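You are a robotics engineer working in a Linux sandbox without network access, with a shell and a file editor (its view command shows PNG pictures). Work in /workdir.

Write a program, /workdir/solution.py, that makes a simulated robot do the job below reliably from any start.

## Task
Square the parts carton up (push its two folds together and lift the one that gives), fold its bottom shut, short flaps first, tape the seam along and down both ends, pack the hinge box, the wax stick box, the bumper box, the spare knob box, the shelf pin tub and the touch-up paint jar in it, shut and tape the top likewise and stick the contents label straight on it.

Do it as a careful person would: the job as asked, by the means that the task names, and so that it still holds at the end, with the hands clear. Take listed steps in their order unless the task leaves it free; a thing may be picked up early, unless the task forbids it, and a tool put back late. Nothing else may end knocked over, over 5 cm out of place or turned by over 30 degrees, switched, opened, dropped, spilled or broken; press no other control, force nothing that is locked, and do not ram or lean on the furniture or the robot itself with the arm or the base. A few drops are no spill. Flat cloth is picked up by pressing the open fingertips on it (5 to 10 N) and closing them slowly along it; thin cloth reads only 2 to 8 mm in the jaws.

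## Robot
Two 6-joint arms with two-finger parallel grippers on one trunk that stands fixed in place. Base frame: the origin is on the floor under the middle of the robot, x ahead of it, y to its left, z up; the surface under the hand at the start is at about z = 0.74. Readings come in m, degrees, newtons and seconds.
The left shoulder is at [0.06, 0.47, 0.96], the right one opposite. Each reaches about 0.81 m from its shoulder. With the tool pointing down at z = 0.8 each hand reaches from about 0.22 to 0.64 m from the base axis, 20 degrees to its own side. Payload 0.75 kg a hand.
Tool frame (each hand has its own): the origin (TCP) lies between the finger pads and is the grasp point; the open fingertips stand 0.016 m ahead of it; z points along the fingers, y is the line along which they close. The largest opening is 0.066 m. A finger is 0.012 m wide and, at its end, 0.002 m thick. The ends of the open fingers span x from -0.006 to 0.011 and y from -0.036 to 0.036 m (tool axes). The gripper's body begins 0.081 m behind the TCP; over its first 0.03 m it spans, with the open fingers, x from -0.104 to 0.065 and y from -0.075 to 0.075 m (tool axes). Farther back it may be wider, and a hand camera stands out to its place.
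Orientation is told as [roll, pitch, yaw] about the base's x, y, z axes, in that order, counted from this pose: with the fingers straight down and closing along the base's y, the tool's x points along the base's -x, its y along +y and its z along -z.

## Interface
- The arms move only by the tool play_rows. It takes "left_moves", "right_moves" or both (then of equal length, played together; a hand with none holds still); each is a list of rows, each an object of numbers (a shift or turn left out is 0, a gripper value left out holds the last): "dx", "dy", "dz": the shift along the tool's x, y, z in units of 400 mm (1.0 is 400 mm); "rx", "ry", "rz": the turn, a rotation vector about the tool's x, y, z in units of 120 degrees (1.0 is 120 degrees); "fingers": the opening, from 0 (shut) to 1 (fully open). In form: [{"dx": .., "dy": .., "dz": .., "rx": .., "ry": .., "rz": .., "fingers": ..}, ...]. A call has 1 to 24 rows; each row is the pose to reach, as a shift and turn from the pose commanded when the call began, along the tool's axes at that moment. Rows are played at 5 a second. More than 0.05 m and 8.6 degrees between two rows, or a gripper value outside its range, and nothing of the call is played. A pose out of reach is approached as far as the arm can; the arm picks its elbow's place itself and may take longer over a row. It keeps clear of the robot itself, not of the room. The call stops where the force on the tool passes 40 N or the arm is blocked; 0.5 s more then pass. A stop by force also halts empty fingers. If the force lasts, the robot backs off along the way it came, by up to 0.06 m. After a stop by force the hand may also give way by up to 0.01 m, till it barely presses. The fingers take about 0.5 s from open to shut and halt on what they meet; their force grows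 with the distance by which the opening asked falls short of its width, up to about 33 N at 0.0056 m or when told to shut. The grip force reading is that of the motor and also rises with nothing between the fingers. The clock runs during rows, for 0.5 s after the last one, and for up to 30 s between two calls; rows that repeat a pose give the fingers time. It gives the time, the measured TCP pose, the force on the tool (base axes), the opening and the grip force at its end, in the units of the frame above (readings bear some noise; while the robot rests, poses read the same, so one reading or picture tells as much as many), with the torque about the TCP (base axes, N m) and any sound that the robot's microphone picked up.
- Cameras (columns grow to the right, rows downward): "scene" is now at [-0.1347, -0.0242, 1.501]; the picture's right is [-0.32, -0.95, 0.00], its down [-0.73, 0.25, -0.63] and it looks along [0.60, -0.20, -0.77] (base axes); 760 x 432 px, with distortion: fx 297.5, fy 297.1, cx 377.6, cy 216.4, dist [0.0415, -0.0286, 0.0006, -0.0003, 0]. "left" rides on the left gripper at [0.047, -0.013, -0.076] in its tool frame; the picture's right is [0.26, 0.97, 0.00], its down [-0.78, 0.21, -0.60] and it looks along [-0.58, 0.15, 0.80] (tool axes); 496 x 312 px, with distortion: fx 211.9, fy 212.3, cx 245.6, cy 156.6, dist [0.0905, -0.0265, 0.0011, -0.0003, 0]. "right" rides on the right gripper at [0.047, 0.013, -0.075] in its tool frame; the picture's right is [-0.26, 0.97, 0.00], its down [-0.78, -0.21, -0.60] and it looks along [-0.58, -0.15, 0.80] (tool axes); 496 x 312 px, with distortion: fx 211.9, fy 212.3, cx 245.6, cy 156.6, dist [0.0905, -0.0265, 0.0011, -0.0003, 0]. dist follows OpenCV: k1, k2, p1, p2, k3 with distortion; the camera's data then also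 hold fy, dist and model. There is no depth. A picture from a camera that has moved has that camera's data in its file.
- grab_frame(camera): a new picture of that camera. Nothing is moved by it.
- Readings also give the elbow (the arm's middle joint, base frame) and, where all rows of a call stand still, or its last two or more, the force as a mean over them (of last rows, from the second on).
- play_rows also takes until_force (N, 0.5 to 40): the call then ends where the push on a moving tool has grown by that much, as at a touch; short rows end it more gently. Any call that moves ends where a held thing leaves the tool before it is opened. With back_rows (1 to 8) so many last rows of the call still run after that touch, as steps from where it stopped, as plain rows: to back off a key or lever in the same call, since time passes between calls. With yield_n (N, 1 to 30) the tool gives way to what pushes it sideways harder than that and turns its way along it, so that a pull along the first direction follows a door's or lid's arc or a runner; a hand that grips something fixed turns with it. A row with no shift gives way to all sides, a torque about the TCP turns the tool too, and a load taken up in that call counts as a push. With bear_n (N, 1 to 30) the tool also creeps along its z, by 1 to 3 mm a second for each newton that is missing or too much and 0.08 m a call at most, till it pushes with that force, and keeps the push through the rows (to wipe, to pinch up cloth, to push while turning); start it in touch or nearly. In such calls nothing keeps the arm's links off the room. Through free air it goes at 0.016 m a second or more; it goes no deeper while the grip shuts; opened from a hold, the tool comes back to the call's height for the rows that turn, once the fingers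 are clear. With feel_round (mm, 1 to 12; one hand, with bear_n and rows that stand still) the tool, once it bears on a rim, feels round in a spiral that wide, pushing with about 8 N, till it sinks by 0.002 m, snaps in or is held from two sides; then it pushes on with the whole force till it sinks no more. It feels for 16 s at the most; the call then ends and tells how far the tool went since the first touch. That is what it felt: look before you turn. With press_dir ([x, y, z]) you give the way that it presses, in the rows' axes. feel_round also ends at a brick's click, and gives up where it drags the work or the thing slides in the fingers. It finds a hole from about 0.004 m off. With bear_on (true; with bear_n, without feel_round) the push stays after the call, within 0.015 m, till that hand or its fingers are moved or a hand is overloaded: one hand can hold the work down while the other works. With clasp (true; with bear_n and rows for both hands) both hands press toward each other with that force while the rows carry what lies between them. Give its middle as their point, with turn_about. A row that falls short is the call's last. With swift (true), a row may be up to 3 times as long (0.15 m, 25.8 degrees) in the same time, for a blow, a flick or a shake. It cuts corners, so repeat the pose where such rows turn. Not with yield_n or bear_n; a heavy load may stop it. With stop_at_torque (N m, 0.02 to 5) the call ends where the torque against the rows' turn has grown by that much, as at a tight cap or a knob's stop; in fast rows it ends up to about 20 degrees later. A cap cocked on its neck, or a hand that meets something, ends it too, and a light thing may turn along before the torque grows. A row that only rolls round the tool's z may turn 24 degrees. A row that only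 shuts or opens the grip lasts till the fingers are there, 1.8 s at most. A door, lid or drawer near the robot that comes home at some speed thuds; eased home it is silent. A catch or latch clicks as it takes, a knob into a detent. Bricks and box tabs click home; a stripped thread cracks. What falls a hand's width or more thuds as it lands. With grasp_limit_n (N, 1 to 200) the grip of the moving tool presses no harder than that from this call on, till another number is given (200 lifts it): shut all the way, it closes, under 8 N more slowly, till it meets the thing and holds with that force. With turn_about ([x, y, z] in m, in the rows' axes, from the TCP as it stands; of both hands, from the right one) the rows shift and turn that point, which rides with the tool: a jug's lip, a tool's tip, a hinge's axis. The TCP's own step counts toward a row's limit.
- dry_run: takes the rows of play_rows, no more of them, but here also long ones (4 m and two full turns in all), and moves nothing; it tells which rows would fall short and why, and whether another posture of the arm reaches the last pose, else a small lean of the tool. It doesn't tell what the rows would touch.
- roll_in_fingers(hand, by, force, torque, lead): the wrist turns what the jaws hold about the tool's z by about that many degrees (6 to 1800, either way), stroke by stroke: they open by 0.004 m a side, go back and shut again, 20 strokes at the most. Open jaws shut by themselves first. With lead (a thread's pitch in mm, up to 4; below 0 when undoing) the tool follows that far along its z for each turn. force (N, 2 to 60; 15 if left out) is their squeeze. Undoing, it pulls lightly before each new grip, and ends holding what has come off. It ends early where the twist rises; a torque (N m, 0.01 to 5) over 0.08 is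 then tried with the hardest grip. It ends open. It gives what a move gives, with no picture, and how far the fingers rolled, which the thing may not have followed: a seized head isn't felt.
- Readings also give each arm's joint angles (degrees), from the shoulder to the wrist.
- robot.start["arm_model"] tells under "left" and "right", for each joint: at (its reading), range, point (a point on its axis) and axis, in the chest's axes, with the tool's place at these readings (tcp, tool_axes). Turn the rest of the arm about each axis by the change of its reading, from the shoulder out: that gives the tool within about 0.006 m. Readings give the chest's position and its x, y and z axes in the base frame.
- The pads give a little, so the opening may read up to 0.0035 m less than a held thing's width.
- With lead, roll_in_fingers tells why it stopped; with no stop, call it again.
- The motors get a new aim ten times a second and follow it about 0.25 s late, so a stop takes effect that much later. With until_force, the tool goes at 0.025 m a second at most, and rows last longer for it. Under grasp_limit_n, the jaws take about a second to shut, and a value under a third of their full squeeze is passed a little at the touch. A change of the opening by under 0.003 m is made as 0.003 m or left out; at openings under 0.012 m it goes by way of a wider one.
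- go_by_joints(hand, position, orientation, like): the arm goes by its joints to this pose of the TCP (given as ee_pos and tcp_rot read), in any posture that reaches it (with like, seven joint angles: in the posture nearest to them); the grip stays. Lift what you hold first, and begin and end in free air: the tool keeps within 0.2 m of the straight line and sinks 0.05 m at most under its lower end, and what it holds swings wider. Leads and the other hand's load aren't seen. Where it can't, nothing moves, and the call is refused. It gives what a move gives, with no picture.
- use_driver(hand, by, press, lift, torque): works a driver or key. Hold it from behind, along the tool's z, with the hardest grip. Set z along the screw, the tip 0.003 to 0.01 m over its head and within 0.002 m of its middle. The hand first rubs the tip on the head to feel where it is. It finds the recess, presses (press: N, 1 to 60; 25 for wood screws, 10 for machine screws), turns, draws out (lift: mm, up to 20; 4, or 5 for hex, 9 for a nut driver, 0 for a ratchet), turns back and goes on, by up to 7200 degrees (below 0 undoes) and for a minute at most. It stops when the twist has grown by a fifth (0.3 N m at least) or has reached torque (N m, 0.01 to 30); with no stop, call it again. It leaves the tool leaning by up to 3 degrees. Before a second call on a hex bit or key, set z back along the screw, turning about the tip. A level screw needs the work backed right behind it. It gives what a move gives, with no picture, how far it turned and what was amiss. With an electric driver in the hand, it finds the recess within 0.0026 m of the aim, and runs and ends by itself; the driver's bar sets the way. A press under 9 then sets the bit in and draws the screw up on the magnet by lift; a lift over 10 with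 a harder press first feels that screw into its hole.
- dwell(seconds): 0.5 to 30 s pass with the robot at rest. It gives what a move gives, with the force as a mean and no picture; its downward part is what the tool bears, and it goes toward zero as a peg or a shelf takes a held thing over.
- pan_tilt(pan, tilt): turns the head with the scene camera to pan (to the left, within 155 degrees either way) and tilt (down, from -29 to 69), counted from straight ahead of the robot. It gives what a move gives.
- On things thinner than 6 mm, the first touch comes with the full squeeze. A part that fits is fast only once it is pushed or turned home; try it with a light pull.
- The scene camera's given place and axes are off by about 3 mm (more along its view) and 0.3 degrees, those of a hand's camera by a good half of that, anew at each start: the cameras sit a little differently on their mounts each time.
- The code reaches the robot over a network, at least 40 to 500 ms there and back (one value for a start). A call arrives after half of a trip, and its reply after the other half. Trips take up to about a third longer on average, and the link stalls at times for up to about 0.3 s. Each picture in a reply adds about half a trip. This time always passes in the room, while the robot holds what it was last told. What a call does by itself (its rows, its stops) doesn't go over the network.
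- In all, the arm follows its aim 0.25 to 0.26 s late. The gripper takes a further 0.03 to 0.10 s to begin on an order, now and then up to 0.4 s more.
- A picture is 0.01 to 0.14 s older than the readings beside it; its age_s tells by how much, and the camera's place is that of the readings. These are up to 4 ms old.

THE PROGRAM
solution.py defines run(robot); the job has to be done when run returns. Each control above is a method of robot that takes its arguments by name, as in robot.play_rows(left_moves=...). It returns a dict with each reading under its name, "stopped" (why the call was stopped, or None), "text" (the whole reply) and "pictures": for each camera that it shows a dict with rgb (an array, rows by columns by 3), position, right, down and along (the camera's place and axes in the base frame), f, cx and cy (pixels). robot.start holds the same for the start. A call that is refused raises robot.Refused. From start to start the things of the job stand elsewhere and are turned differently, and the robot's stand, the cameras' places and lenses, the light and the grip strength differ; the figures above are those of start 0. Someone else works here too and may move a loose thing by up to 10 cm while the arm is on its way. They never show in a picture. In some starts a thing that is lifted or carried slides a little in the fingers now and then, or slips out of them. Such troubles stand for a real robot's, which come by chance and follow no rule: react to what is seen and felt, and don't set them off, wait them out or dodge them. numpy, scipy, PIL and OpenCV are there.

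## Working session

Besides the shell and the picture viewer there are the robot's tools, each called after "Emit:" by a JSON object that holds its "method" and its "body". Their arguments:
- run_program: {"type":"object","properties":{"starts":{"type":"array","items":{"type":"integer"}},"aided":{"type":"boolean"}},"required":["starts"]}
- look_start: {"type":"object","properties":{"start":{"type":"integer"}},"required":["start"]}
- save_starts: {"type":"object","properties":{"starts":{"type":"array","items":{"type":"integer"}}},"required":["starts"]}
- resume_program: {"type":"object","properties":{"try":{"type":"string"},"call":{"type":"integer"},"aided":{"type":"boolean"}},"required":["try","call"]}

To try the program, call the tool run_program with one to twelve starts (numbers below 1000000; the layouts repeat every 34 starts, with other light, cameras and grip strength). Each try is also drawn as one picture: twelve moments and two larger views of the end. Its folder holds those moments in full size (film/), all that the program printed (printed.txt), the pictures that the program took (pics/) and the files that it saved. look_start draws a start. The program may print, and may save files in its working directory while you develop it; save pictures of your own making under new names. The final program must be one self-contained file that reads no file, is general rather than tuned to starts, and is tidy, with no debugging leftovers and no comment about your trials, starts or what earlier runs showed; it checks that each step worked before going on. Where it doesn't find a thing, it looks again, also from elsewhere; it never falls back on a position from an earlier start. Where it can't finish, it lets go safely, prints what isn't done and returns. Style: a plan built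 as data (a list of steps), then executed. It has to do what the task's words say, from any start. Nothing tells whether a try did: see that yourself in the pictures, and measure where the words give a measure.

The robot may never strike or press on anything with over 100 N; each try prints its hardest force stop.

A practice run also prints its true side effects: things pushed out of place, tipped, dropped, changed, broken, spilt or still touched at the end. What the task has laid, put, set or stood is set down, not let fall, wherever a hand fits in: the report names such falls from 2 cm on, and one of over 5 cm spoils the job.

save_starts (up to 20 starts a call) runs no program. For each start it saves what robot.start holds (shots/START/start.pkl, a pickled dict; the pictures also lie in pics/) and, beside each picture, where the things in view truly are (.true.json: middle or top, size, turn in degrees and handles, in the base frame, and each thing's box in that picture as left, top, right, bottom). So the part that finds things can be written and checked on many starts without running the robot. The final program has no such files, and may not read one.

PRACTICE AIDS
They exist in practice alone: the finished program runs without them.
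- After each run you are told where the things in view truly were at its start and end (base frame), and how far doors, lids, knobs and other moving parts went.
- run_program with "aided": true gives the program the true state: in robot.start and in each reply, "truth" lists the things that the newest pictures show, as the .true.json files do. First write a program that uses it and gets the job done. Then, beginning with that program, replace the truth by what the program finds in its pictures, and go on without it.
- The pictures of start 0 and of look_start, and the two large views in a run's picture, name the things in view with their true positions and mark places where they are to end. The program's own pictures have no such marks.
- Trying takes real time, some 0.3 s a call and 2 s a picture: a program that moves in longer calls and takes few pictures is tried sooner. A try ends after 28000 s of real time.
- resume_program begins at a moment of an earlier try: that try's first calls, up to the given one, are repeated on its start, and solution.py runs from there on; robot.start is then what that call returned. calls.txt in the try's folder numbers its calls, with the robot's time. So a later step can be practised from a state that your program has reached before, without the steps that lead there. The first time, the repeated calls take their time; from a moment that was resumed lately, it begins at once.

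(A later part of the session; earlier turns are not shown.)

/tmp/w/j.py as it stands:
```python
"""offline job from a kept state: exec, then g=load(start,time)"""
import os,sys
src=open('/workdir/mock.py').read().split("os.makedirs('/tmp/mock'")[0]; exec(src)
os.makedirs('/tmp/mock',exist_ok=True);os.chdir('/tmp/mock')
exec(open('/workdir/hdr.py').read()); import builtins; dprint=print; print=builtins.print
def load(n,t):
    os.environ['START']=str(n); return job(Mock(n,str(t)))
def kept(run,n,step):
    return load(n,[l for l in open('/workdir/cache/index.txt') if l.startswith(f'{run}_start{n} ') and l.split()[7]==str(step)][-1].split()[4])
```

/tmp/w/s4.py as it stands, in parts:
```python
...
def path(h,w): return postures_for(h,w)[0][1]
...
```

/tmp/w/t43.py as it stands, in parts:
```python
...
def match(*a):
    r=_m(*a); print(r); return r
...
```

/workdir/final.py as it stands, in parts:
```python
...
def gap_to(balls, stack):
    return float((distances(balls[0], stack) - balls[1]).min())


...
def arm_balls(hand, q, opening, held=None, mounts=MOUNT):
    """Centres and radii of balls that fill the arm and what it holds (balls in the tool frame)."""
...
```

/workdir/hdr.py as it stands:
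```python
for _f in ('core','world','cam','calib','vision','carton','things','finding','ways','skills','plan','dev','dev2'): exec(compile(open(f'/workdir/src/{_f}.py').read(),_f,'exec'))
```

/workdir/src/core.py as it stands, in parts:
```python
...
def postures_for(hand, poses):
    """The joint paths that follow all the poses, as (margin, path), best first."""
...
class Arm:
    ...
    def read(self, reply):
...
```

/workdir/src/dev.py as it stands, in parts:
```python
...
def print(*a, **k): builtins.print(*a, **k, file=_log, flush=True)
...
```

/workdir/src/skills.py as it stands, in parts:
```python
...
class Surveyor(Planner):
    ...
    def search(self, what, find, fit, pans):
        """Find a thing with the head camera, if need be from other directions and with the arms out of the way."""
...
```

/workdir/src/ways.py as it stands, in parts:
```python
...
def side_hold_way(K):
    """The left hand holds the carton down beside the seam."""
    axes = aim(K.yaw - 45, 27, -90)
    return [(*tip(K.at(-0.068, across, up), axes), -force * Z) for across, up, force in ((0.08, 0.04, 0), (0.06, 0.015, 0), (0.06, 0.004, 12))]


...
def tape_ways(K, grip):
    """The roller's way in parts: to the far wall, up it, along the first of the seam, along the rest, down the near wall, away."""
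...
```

```bash
cd /workdir && cat > /tmp/w/t47.py <<'E'
exec(open('/tmp/w/j.py').read())
import re
for n in (1,3,4,5,7,8,11,12,14,15):
    T=open(f'/workdir/runs/087_start{n}/log.txt').read()
    for st,nx in ((11,12),(20,21)):
        m=re.search(rf'== {st} .*?(?===|\Z)',T,re.S)
        if not m: continue
        L_=[l for l in m.group(0).split('\n') if re.match(r'\d+ r\(',l)][:20]
        def f(l):
            a=re.match(r'\d+ r\((.*?),(.*?),(.*?)\) lean (\S+) e\[(.*?)\] F\[(.*?)\] o(.*)',l); return f"{a[1]},{a[3]}/{a[5].split()[2][:-1]}"
        try:
            g=kept('087',n,st-1); K=g.carton; path=[ik(R,*p[:2]) for p in sum(tape_ways(K,GUN_GRIP),[])]
            el=np.degrees([q[2]-ELBOW_LEAN for q in path[13:18]]).round()
        except Exception as e: el=e
        print(n,st,' '.join(f(L_[i]) for i in (2,3,4,12,13,14,15) if i<len(L_)),'F',[re.search(r'F\[\s*(\S+)',l)[1] for l in L_[13:18]],el,'STOP'*('40 N' in m.group(0)),re.findall(r'tape (\[.*\])',m.group(0))[:2])
E
python3 /tmp/w/t47.py | cut -c1-260
```

```text
1 11 142,-63/-3 136,-61/-2 135,-16/-4 -150,-9/6 -133,-23/-12 -132,-63/-2 -157,-64/-3 F ['-10.', '-9.', '-6.', '-14.', '-1.'] [60. 61. 57. 64. 72.]  []
3 11 138,-66/-4 134,-67/-3 134,-24/-7 -149,-11/7 -135,-29/-10 -136,-72/-0 -160,-68/1 F ['-7.', '1.', '4.', '1.', '-0.'] [70. 71. 67. 73. 80.]  ['[0.8, 0.8, 0.8, 0.8, 0.8, 0.2, 0.0]', '[0.8, 0.8, 0.9, 0.8, 0.8, 0.2, 0.0]']
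3 20 139,-49/-4 134,-48/-2 134,-25/-3 -150,-9/10 -136,-27/-11 -136,-52/-0 -160,-48/3 F ['-7.', '5.', '2.', '-8.', '3.'] [64. 61. 57. 66. 80.]  ['[0.9, 0.8, 0.8, 0.8, 0.8, 0.8, 0.9]', '[0.7, 0.8, 0.7, 0.7, 0.8, 0.8, 0.8]']
4 11 141,-65/-5 134,-62/-0 134,-15/-2 -147,-10/6 -135,-26/-10 -135,-67/-1 -157,-62/1 F ['-8.', '3.', '4.', '5.', '-9.'] [67. 68. 64. 70. 77.]  ['[0.8, 0.8, 0.8, 0.8, 0.8, 0.1, -0.0]', '[0.8, 0.8, 0.8, 0.8, 0.8, 0.1, -0.0]']
4 20 141,-48/-3 135,-48/-2 135,-22/-6 -149,-9/7 -136,-25/-8 -135,-48/2 -159,-48/-0 F ['-2.', '2.', '1.', '-5.', '-8.'] [65. 61. 57. 66. 80.]  ['[0.7, 0.8, 0.8, 0.8, 0.8, 0.8, 0.8]', '[0.8, 0.8, 0.8, 0.8, 0.8, 0.8, 0.8]']
5 11 139,-65/-4 132,-62/1 131,-13/-2 -146,-9/4 -131,-20/-7 -131,-65/-0 -157,-60/3 F ['0.', '5.', '-5.', '-13.', '1.'] [68. 69. 65. 71. 78.]  ['[0.8, 0.8, 0.8, 0.8, 0.8, 0.1, 0.0]', '[0.8, 0.8, 0.8, 0.9, 0.8, 0.2, 0.0]']
5 20 139,-45/-4 134,-47/-1 134,-21/-2 -148,-7/7 -135,-24/-9 -136,-51/-1 -162,-50/-2 F ['1.', '6.', '4.', '14.', '12.'] [53. 50. 44. 55. 71.] STOP ['[0.8, 0.8, 0.8, 0.8, 0.8, 0.8, 0.8]', '[0.7, 0.7, 0.7, 0.7, 0.8, 0.7, 0.7]']
7 11 140,-64/-4 134,-62/-1 134,-16/-2 -149,-9/7 -135,-24/-9 -135,-67/-1 -159,-65/-1 F ['-10.', '3.', '7.', '5.', '-12.'] [61. 62. 58. 64. 72.]  ['[0.8, 0.8, 0.8, 0.8, 0.8, 0.1, 0.0]', '[0.9, 0.8, 0.8, 0.8, 0.8, 0.2, 0.0]']
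7 20 142,-47/-1 135,-48/-2 134,-20/-5 -149,-10/5 -136,-23/-7 -136,-48/1 -156,-46/-1 F ['-5.', '-1.', '1.', '-3.', '-7.'] [61. 58. 54. 63. 77.]  ['[0.8, 0.8, 0.8, 0.8, 0.8, 0.9, 0.9]', '[0.7, 0.7, 0.6, 0.7, 0.8, 0.7, 0.8]']
8 11 140,-61/3 133,-65/-1 133,-19/-2 -147,-9/7 -139,-27/-8 -138,-70/0 -157,-66/-1 F ['-17.', '-7.', '8.', '-10.', '-5.'] [61. 62. 58. 64. 72.]  ['[0.8, 0.8, 0.8, 0.8, 0.8, 0.2, 0.0]', '[0.8, 0.8, 0.8, 0.8, 0.8, 0.2, -0.0]']
8 20 138,-47/-3 135,-49/-1 134,-23/-3 -148,-10/5 -136,-20/-5 -137,-48/2 -156,-46/0 F ['-9.', '5.', '8.', '-1.', '-7.'] [62. 58. 54. 63. 77.]  ['[0.7, 0.8, 0.8, 0.8, 0.8, 0.8, 0.8]', '[0.8, 0.7, 0.7, 0.7, 0.8, 0.8, 0.8]']
11 11 141,-62/-1 134,-66/-3 133,-16/-4 -146,-7/9 -136,-24/-10 -137,-66/-0 -156,-62/-1 F ['-13.', '2.', '7.', '-11.', '-8.'] [32. 34. 26. 38. 49.]  ['[0.8, 0.8, 0.8, 0.8, 0.8, 0.1, 0.0]', '[0.8, 0.8, 0.8, 0.8, 0.8, 0.2, 0.0]']
11 20 139,-45/-1 134,-47/-2 134,-18/-4 -150,-7/8 -136,-25/-10 -136,-45/2 -159,-43/1 F ['-6.', '-2.', '-7.', '4.', '3.'] [62. 59. 54. 64. 78.]  ['[0.7, 0.7, 0.7, 0.7, 0.7, 0.8, 0.9]', '[0.8, 0.7, 0.7, 0.7, 0.8, 0.8, 0.8]']
12 11 143,-62/1 135,-63/-2 135,-22/-5 -145,-12/5 -134,-28/-7 -133,-68/3 -156,-65/5 F ['-2.', '3.', '10.', '-3.', '-2.'] [65. 66. 62. 68. 76.]  ['[0.8, 0.8, 0.8, 0.8, 0.8, 0.1, 0.0]', '[0.8, 0.8, 0.8, 0.8, 0.8, 0.2, -0.0]']
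12 20 142,-46/-2 136,-48/-2 136,-22/-4 -148,-8/11 -133,-24/-9 -134,-49/2 -152,-46/1 F ['-8.', '-7.', '4.', '-7.', '-0.'] [63. 60. 55. 65. 78.]  ['[0.8, 0.7, 0.7, 0.8, 0.8, 0.8, 0.8]', '[0.7, 0.7, 0.7, 0.6, 0.7, 0.7, 0.7]']
14 11 142,-64/-2 135,-60/-0 135,-27/-1 -147,-11/5 -134,-35/-12 -135,-74/-1 -163,-72/1 F ['-7.', '7.', '-3.', '-12.', '-5.'] [68. 69. 65. 71. 78.]  ['[0.9, 0.8, 0.8, 0.8, 0.8, 0.1, 0.0]', '[0.0, -0.0, -0.0, 0.4, 0.9, 0.2, -0.0]']
14 20 142,-49/-2 136,-53/-2 137,-33/-7 -150,-8/11 -133,-35/-15 -134,-59/-3 -156,-55/-1 F ['-13.', '10.', '10.', '14.', '13.'] [56. 52. 47. 58. 73.] STOP ['[0.8, 0.8, 0.8, 0.8, 0.8, 0.9, 0.8]', '[0.7, 0.7, 0.7, 0.3, 0.7, 0.7, 0.7]']
15 11 140,-65/-2 133,-64/-3 133,-19/-6 -152,-10/6 -134,-25/-10 -134,-65/0 -155,-59/2 F ['-13.', '2.', '1.', '1.', '-6.'] [62. 63. 58. 65. 73.]  ['[0.7, 0.7, 0.8, 0.8, 0.8, 0.1, 0.0]', '[0.8, 0.8, 0.8, 0.9, 0.9, 0.2, 0.0]']
15 20 139,-46/-1 132,-45/-1 132,-17/-4 -152,-10/7 -138,-25/-9 -138,-46/3 -159,-45/1 F ['-1.', '-5.', '-7.', '11.', '4.'] [57. 54. 49. 59. 74.] STOP ['[0.7, 0.7, 0.8, 0.8, 0.8, 0.8, 0.8]', '[0.7, 0.7, 0.6, 0.6, 0.7, 0.7, 0.7]']
```

```bash
cd /workdir && for n in 5 15; do grep -B7 -A5 -m1 '40 N' runs/087_start$n/log.txt | cut -c1-120; echo; done; cat > /tmp/w/t48.py <<'E'
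exec(open('/tmp/w/j.py').read())
for n in (5,14,15,3,8,12):
    g=kept('087',n,19); K=g.carton; way=sum(tape_ways(K,GUN_GRIP),[])
    print(n,K.centre[:2].round(3),round(K.yaw),np.degrees(g.arm[R].offset).round(1),np.degrees(g.arm[L].offset).round(1))
    _,path=postures_for(R,way)[0]; qL=postures_for(L,side_hold_way(K))[0][1][-1]; hold=arm_balls(L,qL,0)
    q=path[0]
    for p in way[13:18]:
        q=ik(R,*p[:2],near=q); B=arm_balls(R,q,.022,GUN_HELD); D=cdist(B[0],hold[0])-B[1][:,None]-hold[1]; i,j=np.unravel_index(D.argmin(),D.shape)
        print('   ',np.degrees(q).round(),'robot',round(gap_to(B,ROBOT_STACK),3),'left',round(D.min(),3),i,j,B[0][i].round(2))
E
python3 /tmp/w/t48.py
```

```text
699 r(-150,2,23) lean 55 e[0. 0. 8.] F[ 8. -4. -3.] o0.0218
700 r(-148,2,-7) lean 65 e[0. 1. 7.] F[12. -5. -2.] o0.0218
   >> 703 ['heard: rip']
703 r(-135,-1,-24) lean 64 e[ 1.  1. -9.] F[ 1. -2. -5.] o0.0222
   >> 704 ['heard: rip']
704 r(-136,1,-51) lean 64 e[ 2.  1. -1.] F[ 6. -4. -2.] o0.0224
705 r(-162,-2,-50) lean 58 e[-1. -0. -2.] F[ 4. -2. -4.] o0.0224
   >> 706 ['stopped in row 5 (right hand): the force on the tool passed its limit at 40 N (the readings are from after t
706 r(-153,-11,-81) lean 55 e[0. 0. 0.] F[14. -7. -2.] o0.0224
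   >> 707 ['stopped in row 5 (right hand): the force on the tool passed its limit at 40 N (the readings are from after t
707 r(-148,-11,-89) lean 53 e[-0. -0.  0.] F[12. -7. -1.] o0.0222
708 r(-171,4,39) lean 16 e[-2. -0.  8.] F[-0.  2. -6.] o0.0222
   >> 709 ['heard: snap']

718 r(-155,4,23) lean 55 e[-0. -1. 11.] F[10. -5. -2.] o0.0218
719 r(-152,5,-10) lean 65 e[-1. -0.  7.] F[ 7. -3. -3.] o0.0218
   >> 722 ['heard: rip']
722 r(-138,4,-25) lean 66 e[-1. -0. -9.] F[-1. -2. -6.] o0.0218
   >> 723 ['heard: rip']
723 r(-138,5,-46) lean 66 e[-0.  1.  3.] F[-5. -2. -4.] o0.0218
724 r(-159,4,-45) lean 61 e[-1.  0.  1.] F[-7.  4. -4.] o0.0218
   >> 725 ['stopped in row 5 (right hand): the force on the tool passed its limit at 40 N (the readings are from after t
725 r(-151,-6,-79) lean 58 e[-0. -0. -0.] F[11. -8. -1.] o0.0218
   >> 726 ['stopped in row 5 (right hand): the force on the tool passed its limit at 40 N (the readings are from after t
726 r(-140,-9,-89) lean 58 e[-0. -0.  0.] F[ 4. -3.  1.] o0.0218
727 r(-165,3,33) lean 18 e[ 2. -2.  4.] F[ 4. -1. -8.] o0.0218
   >> 728 ['heard: snap']

5 [ 0.37  -0.126] -69 [-0.6 -0.3  0.1  1.7 -3.3  3.2] [-0.5 -0.1 -0.3  1.5  0.1 -1.8]
    [ 85.  53.  64. -96.  64.  51.] robot 0.041 left 0.033 75 64 [0.31 0.05 0.92]
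    [ 84.  55.  61. -89.  59.  47.] robot 0.025 left 0.017 76 64 [0.33 0.06 0.91]
    [ 84.  57.  56. -86.  60.  47.] robot 0.037 left 0.021 76 64 [0.33 0.07 0.92]
    [ 84.  49.  67. -95.  63.  65.] robot 0.045 left 0.017 69 75 [0.26 0.22 1.03]
    [  84.   38.   82. -105.   67.   88.] robot 0.054 left 0.05 75 64 [0.31 0.02 0.95]
14 [ 0.393 -0.111] -64 [-0.6  0.2  0.2  2.  -0.9 -1. ] [ 0.5  0.1  0.3 -1.6 -0.1 -3. ]
    [ 86.  52.  67. -99.  60.  53.] robot 0.044 left 0.033 75 64 [0.32 0.06 0.92]
    [ 84.  55.  63. -91.  56.  48.] robot 0.026 left 0.017 76 64 [0.34 0.07 0.91]
    [ 84.  55.  58. -88.  56.  48.] robot 0.04 left 0.021 76 64 [0.33 0.08 0.92]
    [ 85.  48.  69. -98.  59.  67.] robot 0.047 left 0.029 69 75 [0.26 0.22 1.03]
    [  84.   37.   84. -107.   63.   90.] robot 0.057 left 0.049 75 64 [0.33 0.03 0.95]
15 [ 0.404 -0.125] -66 [-0.2 -0.3  0.3  1.  -1.8 -2.8] [ 0.4 -0.1 -0.4 -1.1  0.6 -1. ]
    [  84.   51.   68. -100.   60.   54.] robot 0.044 left 0.033 75 64 [0.34 0.05 0.92]
    [ 82.  54.  65. -93.  55.  49.] robot 0.031 left 0.016 76 64 [0.35 0.06 0.91]
    [ 82.  55.  60. -90.  55.  49.] robot 0.04 left 0.021 76 64 [0.35 0.07 0.92]
    [ 83.  47.  70. -99.  59.  68.] robot 0.047 left 0.018 69 75 [0.28 0.21 1.03]
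    [  82.   37.   85. -108.   63.   91.] robot 0.056 left 0.05 75 64 [0.34 0.02 0.95]
3 [ 0.39  -0.125] -63 [ 0.2 -0.   0.2 -0.6 -0.6  0.8] [-1.3 -0.1 -0.2  3.4 -2.6  1.6]
    [  86.   47.   76. -102.   60.   58.] robot 0.045 left 0.033 75 64 [0.32 0.04 0.92]
    [ 84.  50.  72. -95.  55.  54.] robot 0.024 left 0.017 76 64 [0.33 0.05 0.91]
    [ 85.  50.  68. -92.  55.  54.] robot 0.039 left 0.021 76 64 [0.33 0.06 0.92]
    [  85.   44.   77. -101.   59.   72.] robot 0.051 left 0.031 75 64 [0.32 0.04 0.92]
    [  84.   33.   91. -110.   63.   94.] robot 0.059 left 0.05 75 64 [0.32 0.01 0.95]
8 [ 0.393 -0.127] -64 [ 0.4  0.2 -0.2 -0.8 -2.9 -4.1] [-0.4 -0.1 -0.3  1.2 -0.1  1.4]
    [  84.   49.   73. -101.   60.   57.] robot 0.046 left 0.033 75 64 [0.32 0.04 0.92]
    [ 83.  51.  69. -95.  55.  52.] robot 0.026 left 0.017 76 64 [0.34 0.05 0.91]
    [ 83.  52.  65. -92.  55.  52.] robot 0.04 left 0.021 76 64 [0.33 0.06 0.92]
    [  84.   45.   75. -101.   59.   70.] robot 0.05 left 0.031 69 75 [0.26 0.21 1.03]
    [  83.   35.   89. -110.   63.   93.] robot 0.059 left 0.05 75 64 [0.33 0.01 0.95]
12 [ 0.393 -0.126] -64 [ 1.7  0.5 -0.4 -5.  -1.3  0.9] [-0.1  0.3  0.2  0.3 -1.1  2.9]
    [  85.   48.   74. -101.   60.   57.] robot 0.045 left 0.033 75 64 [0.32 0.04 0.92]
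    [ 83.  50.  71. -94.  55.  53.] robot 0.027 left 0.017 76 64 [0.34 0.05 0.91]
    [ 84.  51.  67. -91.  55.  53.] robot 0.04 left 0.021 76 64 [0.33 0.06 0.92]
    [  84.   44.   76. -100.   59.   71.] robot 0.049 left 0.026 69 75 [0.26 0.21 1.03]
    [  83.   34.   90. -109.   63.   93.] robot 0.057 left 0.05 75 64 [0.33 0.01 0.95]
```

```bash
cd /workdir && ls && wc -l src/*.py
```

```text
ana1.py
ana2.py
ana3.py
ana4.py
build.py
cache
crop.py
ed.sh
final.py
hdr.py
lint.py
lr.sh
mock.py
mont.py
pics
runs
sh.sh
shots
sm.py
solution.py
src
start0
tools.py
    10 src/calib.py
   169 src/cam.py
   109 src/carton.py
   440 src/core.py
    88 src/dev.py
    96 src/dev2.py
   254 src/finding.py
   140 src/old_skills.py
    88 src/plan.py
   798 src/skills.py
    72 src/steps0.py
    51 src/steps1.py
   126 src/things.py
   169 src/vision.py
   212 src/ways.py
   261 src/world.py
  3083 total
```

```bash
cd /workdir && cat src/plan.py && cat src/dev2.py
```

```text
# ---------------------------------------------------------------- the plan

class Job(Labeller):
    def empty_hands(self):
        """Stop pressing, and put down what the hands hold."""
        for hand in HANDS:
            if self.arm[hand].push.any():
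                self.lift_off(hand)
        if "gun" not in self.things and self.held[R] is not None:
            self.return_gun()
        for hand, (item, grip) in self.carried.items():
            if item.name not in self.things and item.name not in self.packed and self.held[hand] is not None:
                self.set_down(hand, item, grip)

    def look_round(self):
        """Find the loose items again."""
        loose = [name for name in self.items if name not in self.packed]
        for name in loose:
            self.note_item(self.items[name])
        if loose:
            self.note_items(self.scene(10), loose)
        if self.gun_home and self.held[R] is None:
            self.see_fallen_gun()

    def look_for_carton(self, before):
        """Find the carton again, as it is thought to be or as it was before."""
        if before is not None:
            view = self.scene()
            fits = [fit for guess in (before, self.carton) for fit in (fit_carton(guess, [view]), find_carton(guess, view))]
            carton, share = max(fits, key=lambda fit: fit[1])
            check(self, "carton", carton, share)  # DEV
            self.note_carton(carton if share > 0.8 else before)

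    def attempt(self, action, *arguments):
        try:
            action(self, *arguments)
        except (Trouble, self.robot.Refused) as trouble:
            print("Trouble:", trouble)
            return False
        return True

    def carry_out(self, step):
        """Do a step; after any trouble, clear the hands, look again and start it anew."""
        before = self.carton
        for _ in range(step.tries):
            if all(self.attempt(*action) for action in step.actions):
                return True
            for action in ((Job.empty_hands,), (Job.rest,), (Job.look_round,), (Job.look_for_carton, before)):
                self.attempt(*action)
        return False


Step = namedtuple("Step", "what actions tries vital", defaults=(4, True))


def closing(end, stance):
    place = Job.bring_to_closing_place, stance
    return [Step(f"fold the {end} shut, short flaps first", [place, (Job.fold, "short"), (Job.fold, "long")]),
            Step(f"tape the {end}", [place, (Job.tape,), (Job.check_tape,)], 5),
            Step("put the tape gun back", [(Job.restore_gun,)], 2, vital=False)]


PLAN = [
    Step("calibrate the arms and cameras", [(Job.calibrate,)], 2),
    Step("find the things", [(Job.survey,)]),
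    *(Step("set the items aside", [(Job.clear_one,)], 5) for _ in ITEMS),
    Step("square the carton up", [(Job.slide_flat,), (Job.square,), (Job.check_square,)], 5),
    Step("stand the carton bottom up", [(Job.bring_to_closing_place, ON_FLAPS)]),
    *closing("bottom", ON_FLAPS),
    Step("turn the carton over", [(Job.bring_to_packing_place,)]),
    *(Step(f"pack the {name}", [(Job.bring_to_packing_place,), (Job.pack, name)], 5) for name in BERTHS),
    *closing("top", UPRIGHT),
    Step("lay the label on", [(Job.take_label,), (Job.lay_label,)]),
    Step("press the label on, straight", [(Job.press_label,)], 2),
]


def run(robot):
    MOUNT.update(NOMINAL)
    job = Job(robot)
    left = []
    for step in PLAN:
        if any(missed.vital for missed in left) or not job.carry_out(step):
            left.append(step)
    job.attempt(Job.rest)
    print("Not done: " + "; ".join(dict.fromkeys(step.what for step in left)) if left else "The carton is packed, taped and labelled.")
_picture = Rig.picture
def _dev_picture(self, camera):
    v = _picture(self, camera)
    if self.reply['time_s'] >= 0:
        os.makedirs('views', exist_ok=True)
        B = [arm_balls(h, a.q, a.opening) for h, a in self.arm.items()]
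        pickle.dump(dict(view=v.__dict__, balls=[np.concatenate(p) for p in zip(*B)], truth=dict(self.fresh), pose={h: a.pose for h, a in self.arm.items()}, camera=camera), open(f'views/{self.n:04d}{camera[0]}.pkl', 'wb'))
    return v
Rig.picture = _dev_picture
def check(g, name, thing, *scores):
    T = g.fresh; e = ''
    if isinstance(thing, Item) and name in T: t = T[name]; e = f"{((thing.foot - t['centre'])[:2] * 1000).round()} {0 if thing.round else wrap(thing.yaw - t['yaw'], 180):.0f}" + (f" TILT {t['tilt']}" if t['tilt'] > 5 else '')
    elif name == 'label' and 'contents label' in T: t = T['contents label']; e = f"{((thing.middle - t['centre'])[:2] * 1000).round()} {thing.yaw - t['yaw'] - 90:.0f}"
    elif name == 'tape gun' and 'red tape gun' in T: t = T['red tape gun']; e = f"{((thing.handle - t['handles'][0])[:2] * 1000).round()} {thing.yaw - t['yaw']:.0f}"
    elif name == 'flat carton':
        e = f'at {thing.middle[:2].round(3)} {thing.yaw:.1f}'
        if 'left wall' in T: e += f" err {((thing.at(-.12) - T['left wall']['centre'])[:2] * 1000).round()}"
    elif name == 'carton':
        e = f'at {thing.centre[:2].round(3)} {thing.yaw:.1f} sh {thing.shear:.0f} fl {np.round(thing.flaps)}'
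        try:
            c, u, a, m, th = box_truth(g, False); sh = (90 - th) * np.sign(np.cross(thing.up, u) @ m)
            e += f" err {((thing.centre - c) * 1000).round()} {thing.yaw - azimuth(u):.1f} sh {thing.shear - sh:.1f} true" + ''.join(f" {T[n]['now']:.0f}" for n in sorted(T, key=lambda n: (n.split()[0] in ('front', 'back'), n)) if n.endswith(('top' if thing.stance == UPRIGHT else 'bottom') + ' flap'))
        except Exception: pass
    print(f'#{g.n} see {name} {e}', np.round(scores, 2))
SKIP = ('robot', 'arm', 'reply', 'rng', 'fresh', 'placed_for')
def keep(g, tag=''):
    if g.reply['time_s'] < 0: return
    st = dict(job={k: v for k, v in g.__dict__.items() if k not in SKIP}, arms={h: {k: v for k, v in a.__dict__.items() if k in ('sent', 'goal', 'trim', 'load', 'push', 'point', 'offset')} for h, a in g.arm.items()},
              reply={k: v for k, v in g.reply.items() if k != 'pictures'}, truth=dict(TRUTH), placed_for=getattr(g.placed_for, '__name__', None))
    dump(st, f"/workdir/cache/k{start_id(None)}_{g.reply['time_s']:.1f}.pkl"); print('KEEP', tag, 'time', g.reply['time_s'], 'n', g.n)
    open('/workdir/cache/index.txt', 'a').write(f"{os.path.basename(os.getcwd())} start {start_id(None)} time {g.reply['time_s']:.1f} n {g.n} {tag}\n")
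class _P(pickle.Pickler):
    def reducer_override(s, o):
        if type(o).__name__ in ('Item', 'Feeder', 'Gun', 'Flat', 'Carton', 'Clutter', 'Tube') and not isinstance(o, type): return dict, ({'__class': type(o).__name__, **o.__dict__},)
        return NotImplemented
def dump(o, f): _P(open(f, 'wb')).dump(o)
def revive(o):
    if isinstance(o, dict):
        d = {k: revive(v) for k, v in o.items()}
        if '__class' in d: c = globals()[d.pop('__class')]; x = c.__new__(c); x.__dict__.update(d); return x
        return d
    return type(o)(revive(v) for v in o) if type(o) in (list, tuple) else o
def job(robot):
    g = Job(robot); g.n = 0; g.fresh = {t['name'].replace('parts carton ', ''): t for t in robot.start.get('truth', [])}; TRUTH.update(g.fresh)
    t = getattr(robot, '__dict__', {}).get('kept_time', robot.start['time_s'])
    if t > 0:
        fs = sorted((round(abs(float(f.split('_')[-1][:-4]) - t) * 2), -os.path.getmtime(f), f) for f in glob.glob(f"/workdir/cache/k{start_id(None)}_*.pkl"))
        assert fs and fs[0][0] <= 1, ('no kept state', t)
        st = revive(pickle.load(open(fs[0][2], 'rb'))); g.__dict__.update(st['job']); TRUTH.update({**st['truth'], **g.fresh}); MOUNT.update(g.fit['mount'])
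        for h, a in g.arm.items(): a.__dict__.update(st['arms'][h])
        g.placed_for = getattr(g, st.get('placed_for') or 'x', None)
    if hasattr(g, 'clutter') and not hasattr(g.clutter, 'bare_to'): g.clutter.bare_to = g.mark[1] + .517
    if robot.start['time_s'] < 0:
        globals().update(find_flat=lambda *a: (g.flat, 1), fit_flat=lambda f, v: (f, 1), fit_carton=lambda c, *a, **k: (c, 1), find_gun=lambda *a: (g.gun, 1), fit_gun=lambda f, v: (f, 1),
                         find_label=lambda *a: (g.feeder if len(a) < 4 else Feeder(a[1], a[4], a[3]), 1), fit_hanging_label=lambda *a: (0, 1), share_inside=lambda *a: 1, fit_label=lambda f, v: (f, 1), find_item=lambda n, *a, **k: (g.items[n], 1), tape_contrast=lambda *a: 1, show=lambda *a: 0, box_truth=lambda *a: 0, fit_grip=lambda p, e, grip, *a: (grip, 1), carton=lambda *a: 0)
        _grip = Rig.grip; Sealer.lag = lambda *a: 0
        def fake(self, hand, opening, rows=4, **o):
            _grip(self, hand, opening, rows); w = opening * .066 if opening else (min([(np.linalg.norm(i.foot - self.pose(hand)[0]), i.size[1]) for i in self.items.values()] + [(.07, .022 if hand == R else .001)])[1]); self.robot.r[hand + '_opening'] = self.arm[hand].opening = w; return w
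        Rig.grip = fake
    return g
def hush(g):
    g.call('pan_tilt', pan=150, tilt=-29); g.call('grab_frame', camera='scene'); g.head = None
def step(g, f, *a, tries=3):
    for k in range(tries):
        try: print(f'== {f.__name__} {a} t={g.reply["time_s"]:.0f}'); return f(*a)
        except Trouble as e:
            print('TROUBLE', repr(e))
            if k == tries - 1: raise
            g.rest(); g.note_items(g.scene(10), [n for n in g.items if n not in g.packed])
def label_true(g, K):
    t = g.fresh.get('contents label')
    if not t: print(g.n, 'label unseen'); return
    c = np.array(t['centre']) - K.at(0, 0)
    print(f"#{g.n} label u{c@K.along*1000:.0f} a{c@K.across*1000:.0f} z{c[2]*1000:.0f} yaw{wrap(t['yaw']+90-K.yaw):.0f} tilt{t['tilt']}", ((np.array(t['foot_top_z']) - K.at(0, 0)[2]) * 1000).round())
def in_carton(g, name):
    t = g.fresh.get(name); K = g.carton
    if not t: print('   unseen', name); return
    c = np.array(t['centre']) - K.at(0, 0); b = BERTHS[name]
    print(f"   IN {name} du{(c@K.along-b.last)*1000:.0f} da{(c@K.across-b.across)*1000:.0f} yaw{wrap(t['yaw']-K.yaw,180):.0f} tilt{t['tilt']}", ((np.array(t['foot_top_z']) - TABLE) * 1000).round())
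def true_item_grip(g, item, grip):
    t = g.fresh.get(item.name)
    if not t: return
    p, T = g.pose(L); G = T @ grip[1].T
    print('   true   ', ((G.T @ (p - t['centre']) + item.size[2] / 2 * Z - grip[0]) * 1000).round(), 'tilt', t['tilt'], 'planned', np.degrees(np.arccos(G[2, 2])).round())
def devrun(robot, last=99, first=None):
    g = job(robot); t0 = time.time()
    try:
        for number, s in list(enumerate(PLAN))[getattr(g, 'done', 0) if first is None else first:last]:
            print(f'== {number} {s.what} t={g.reply["time_s"]:.0f} real {time.time() - t0:.0f}')
            if not g.carry_out(s): print('FAILED', number); builtins.print('FAILED', s.what); break
            g.done = number + 1; keep(g, f'{number} {s.what}')
        g.attempt(Job.rest)
        if g.carton is not None: g.scene(); top_picture(g, g.carton)
    finally: hush(g)
    return g
Flat.angle = 2.0
```

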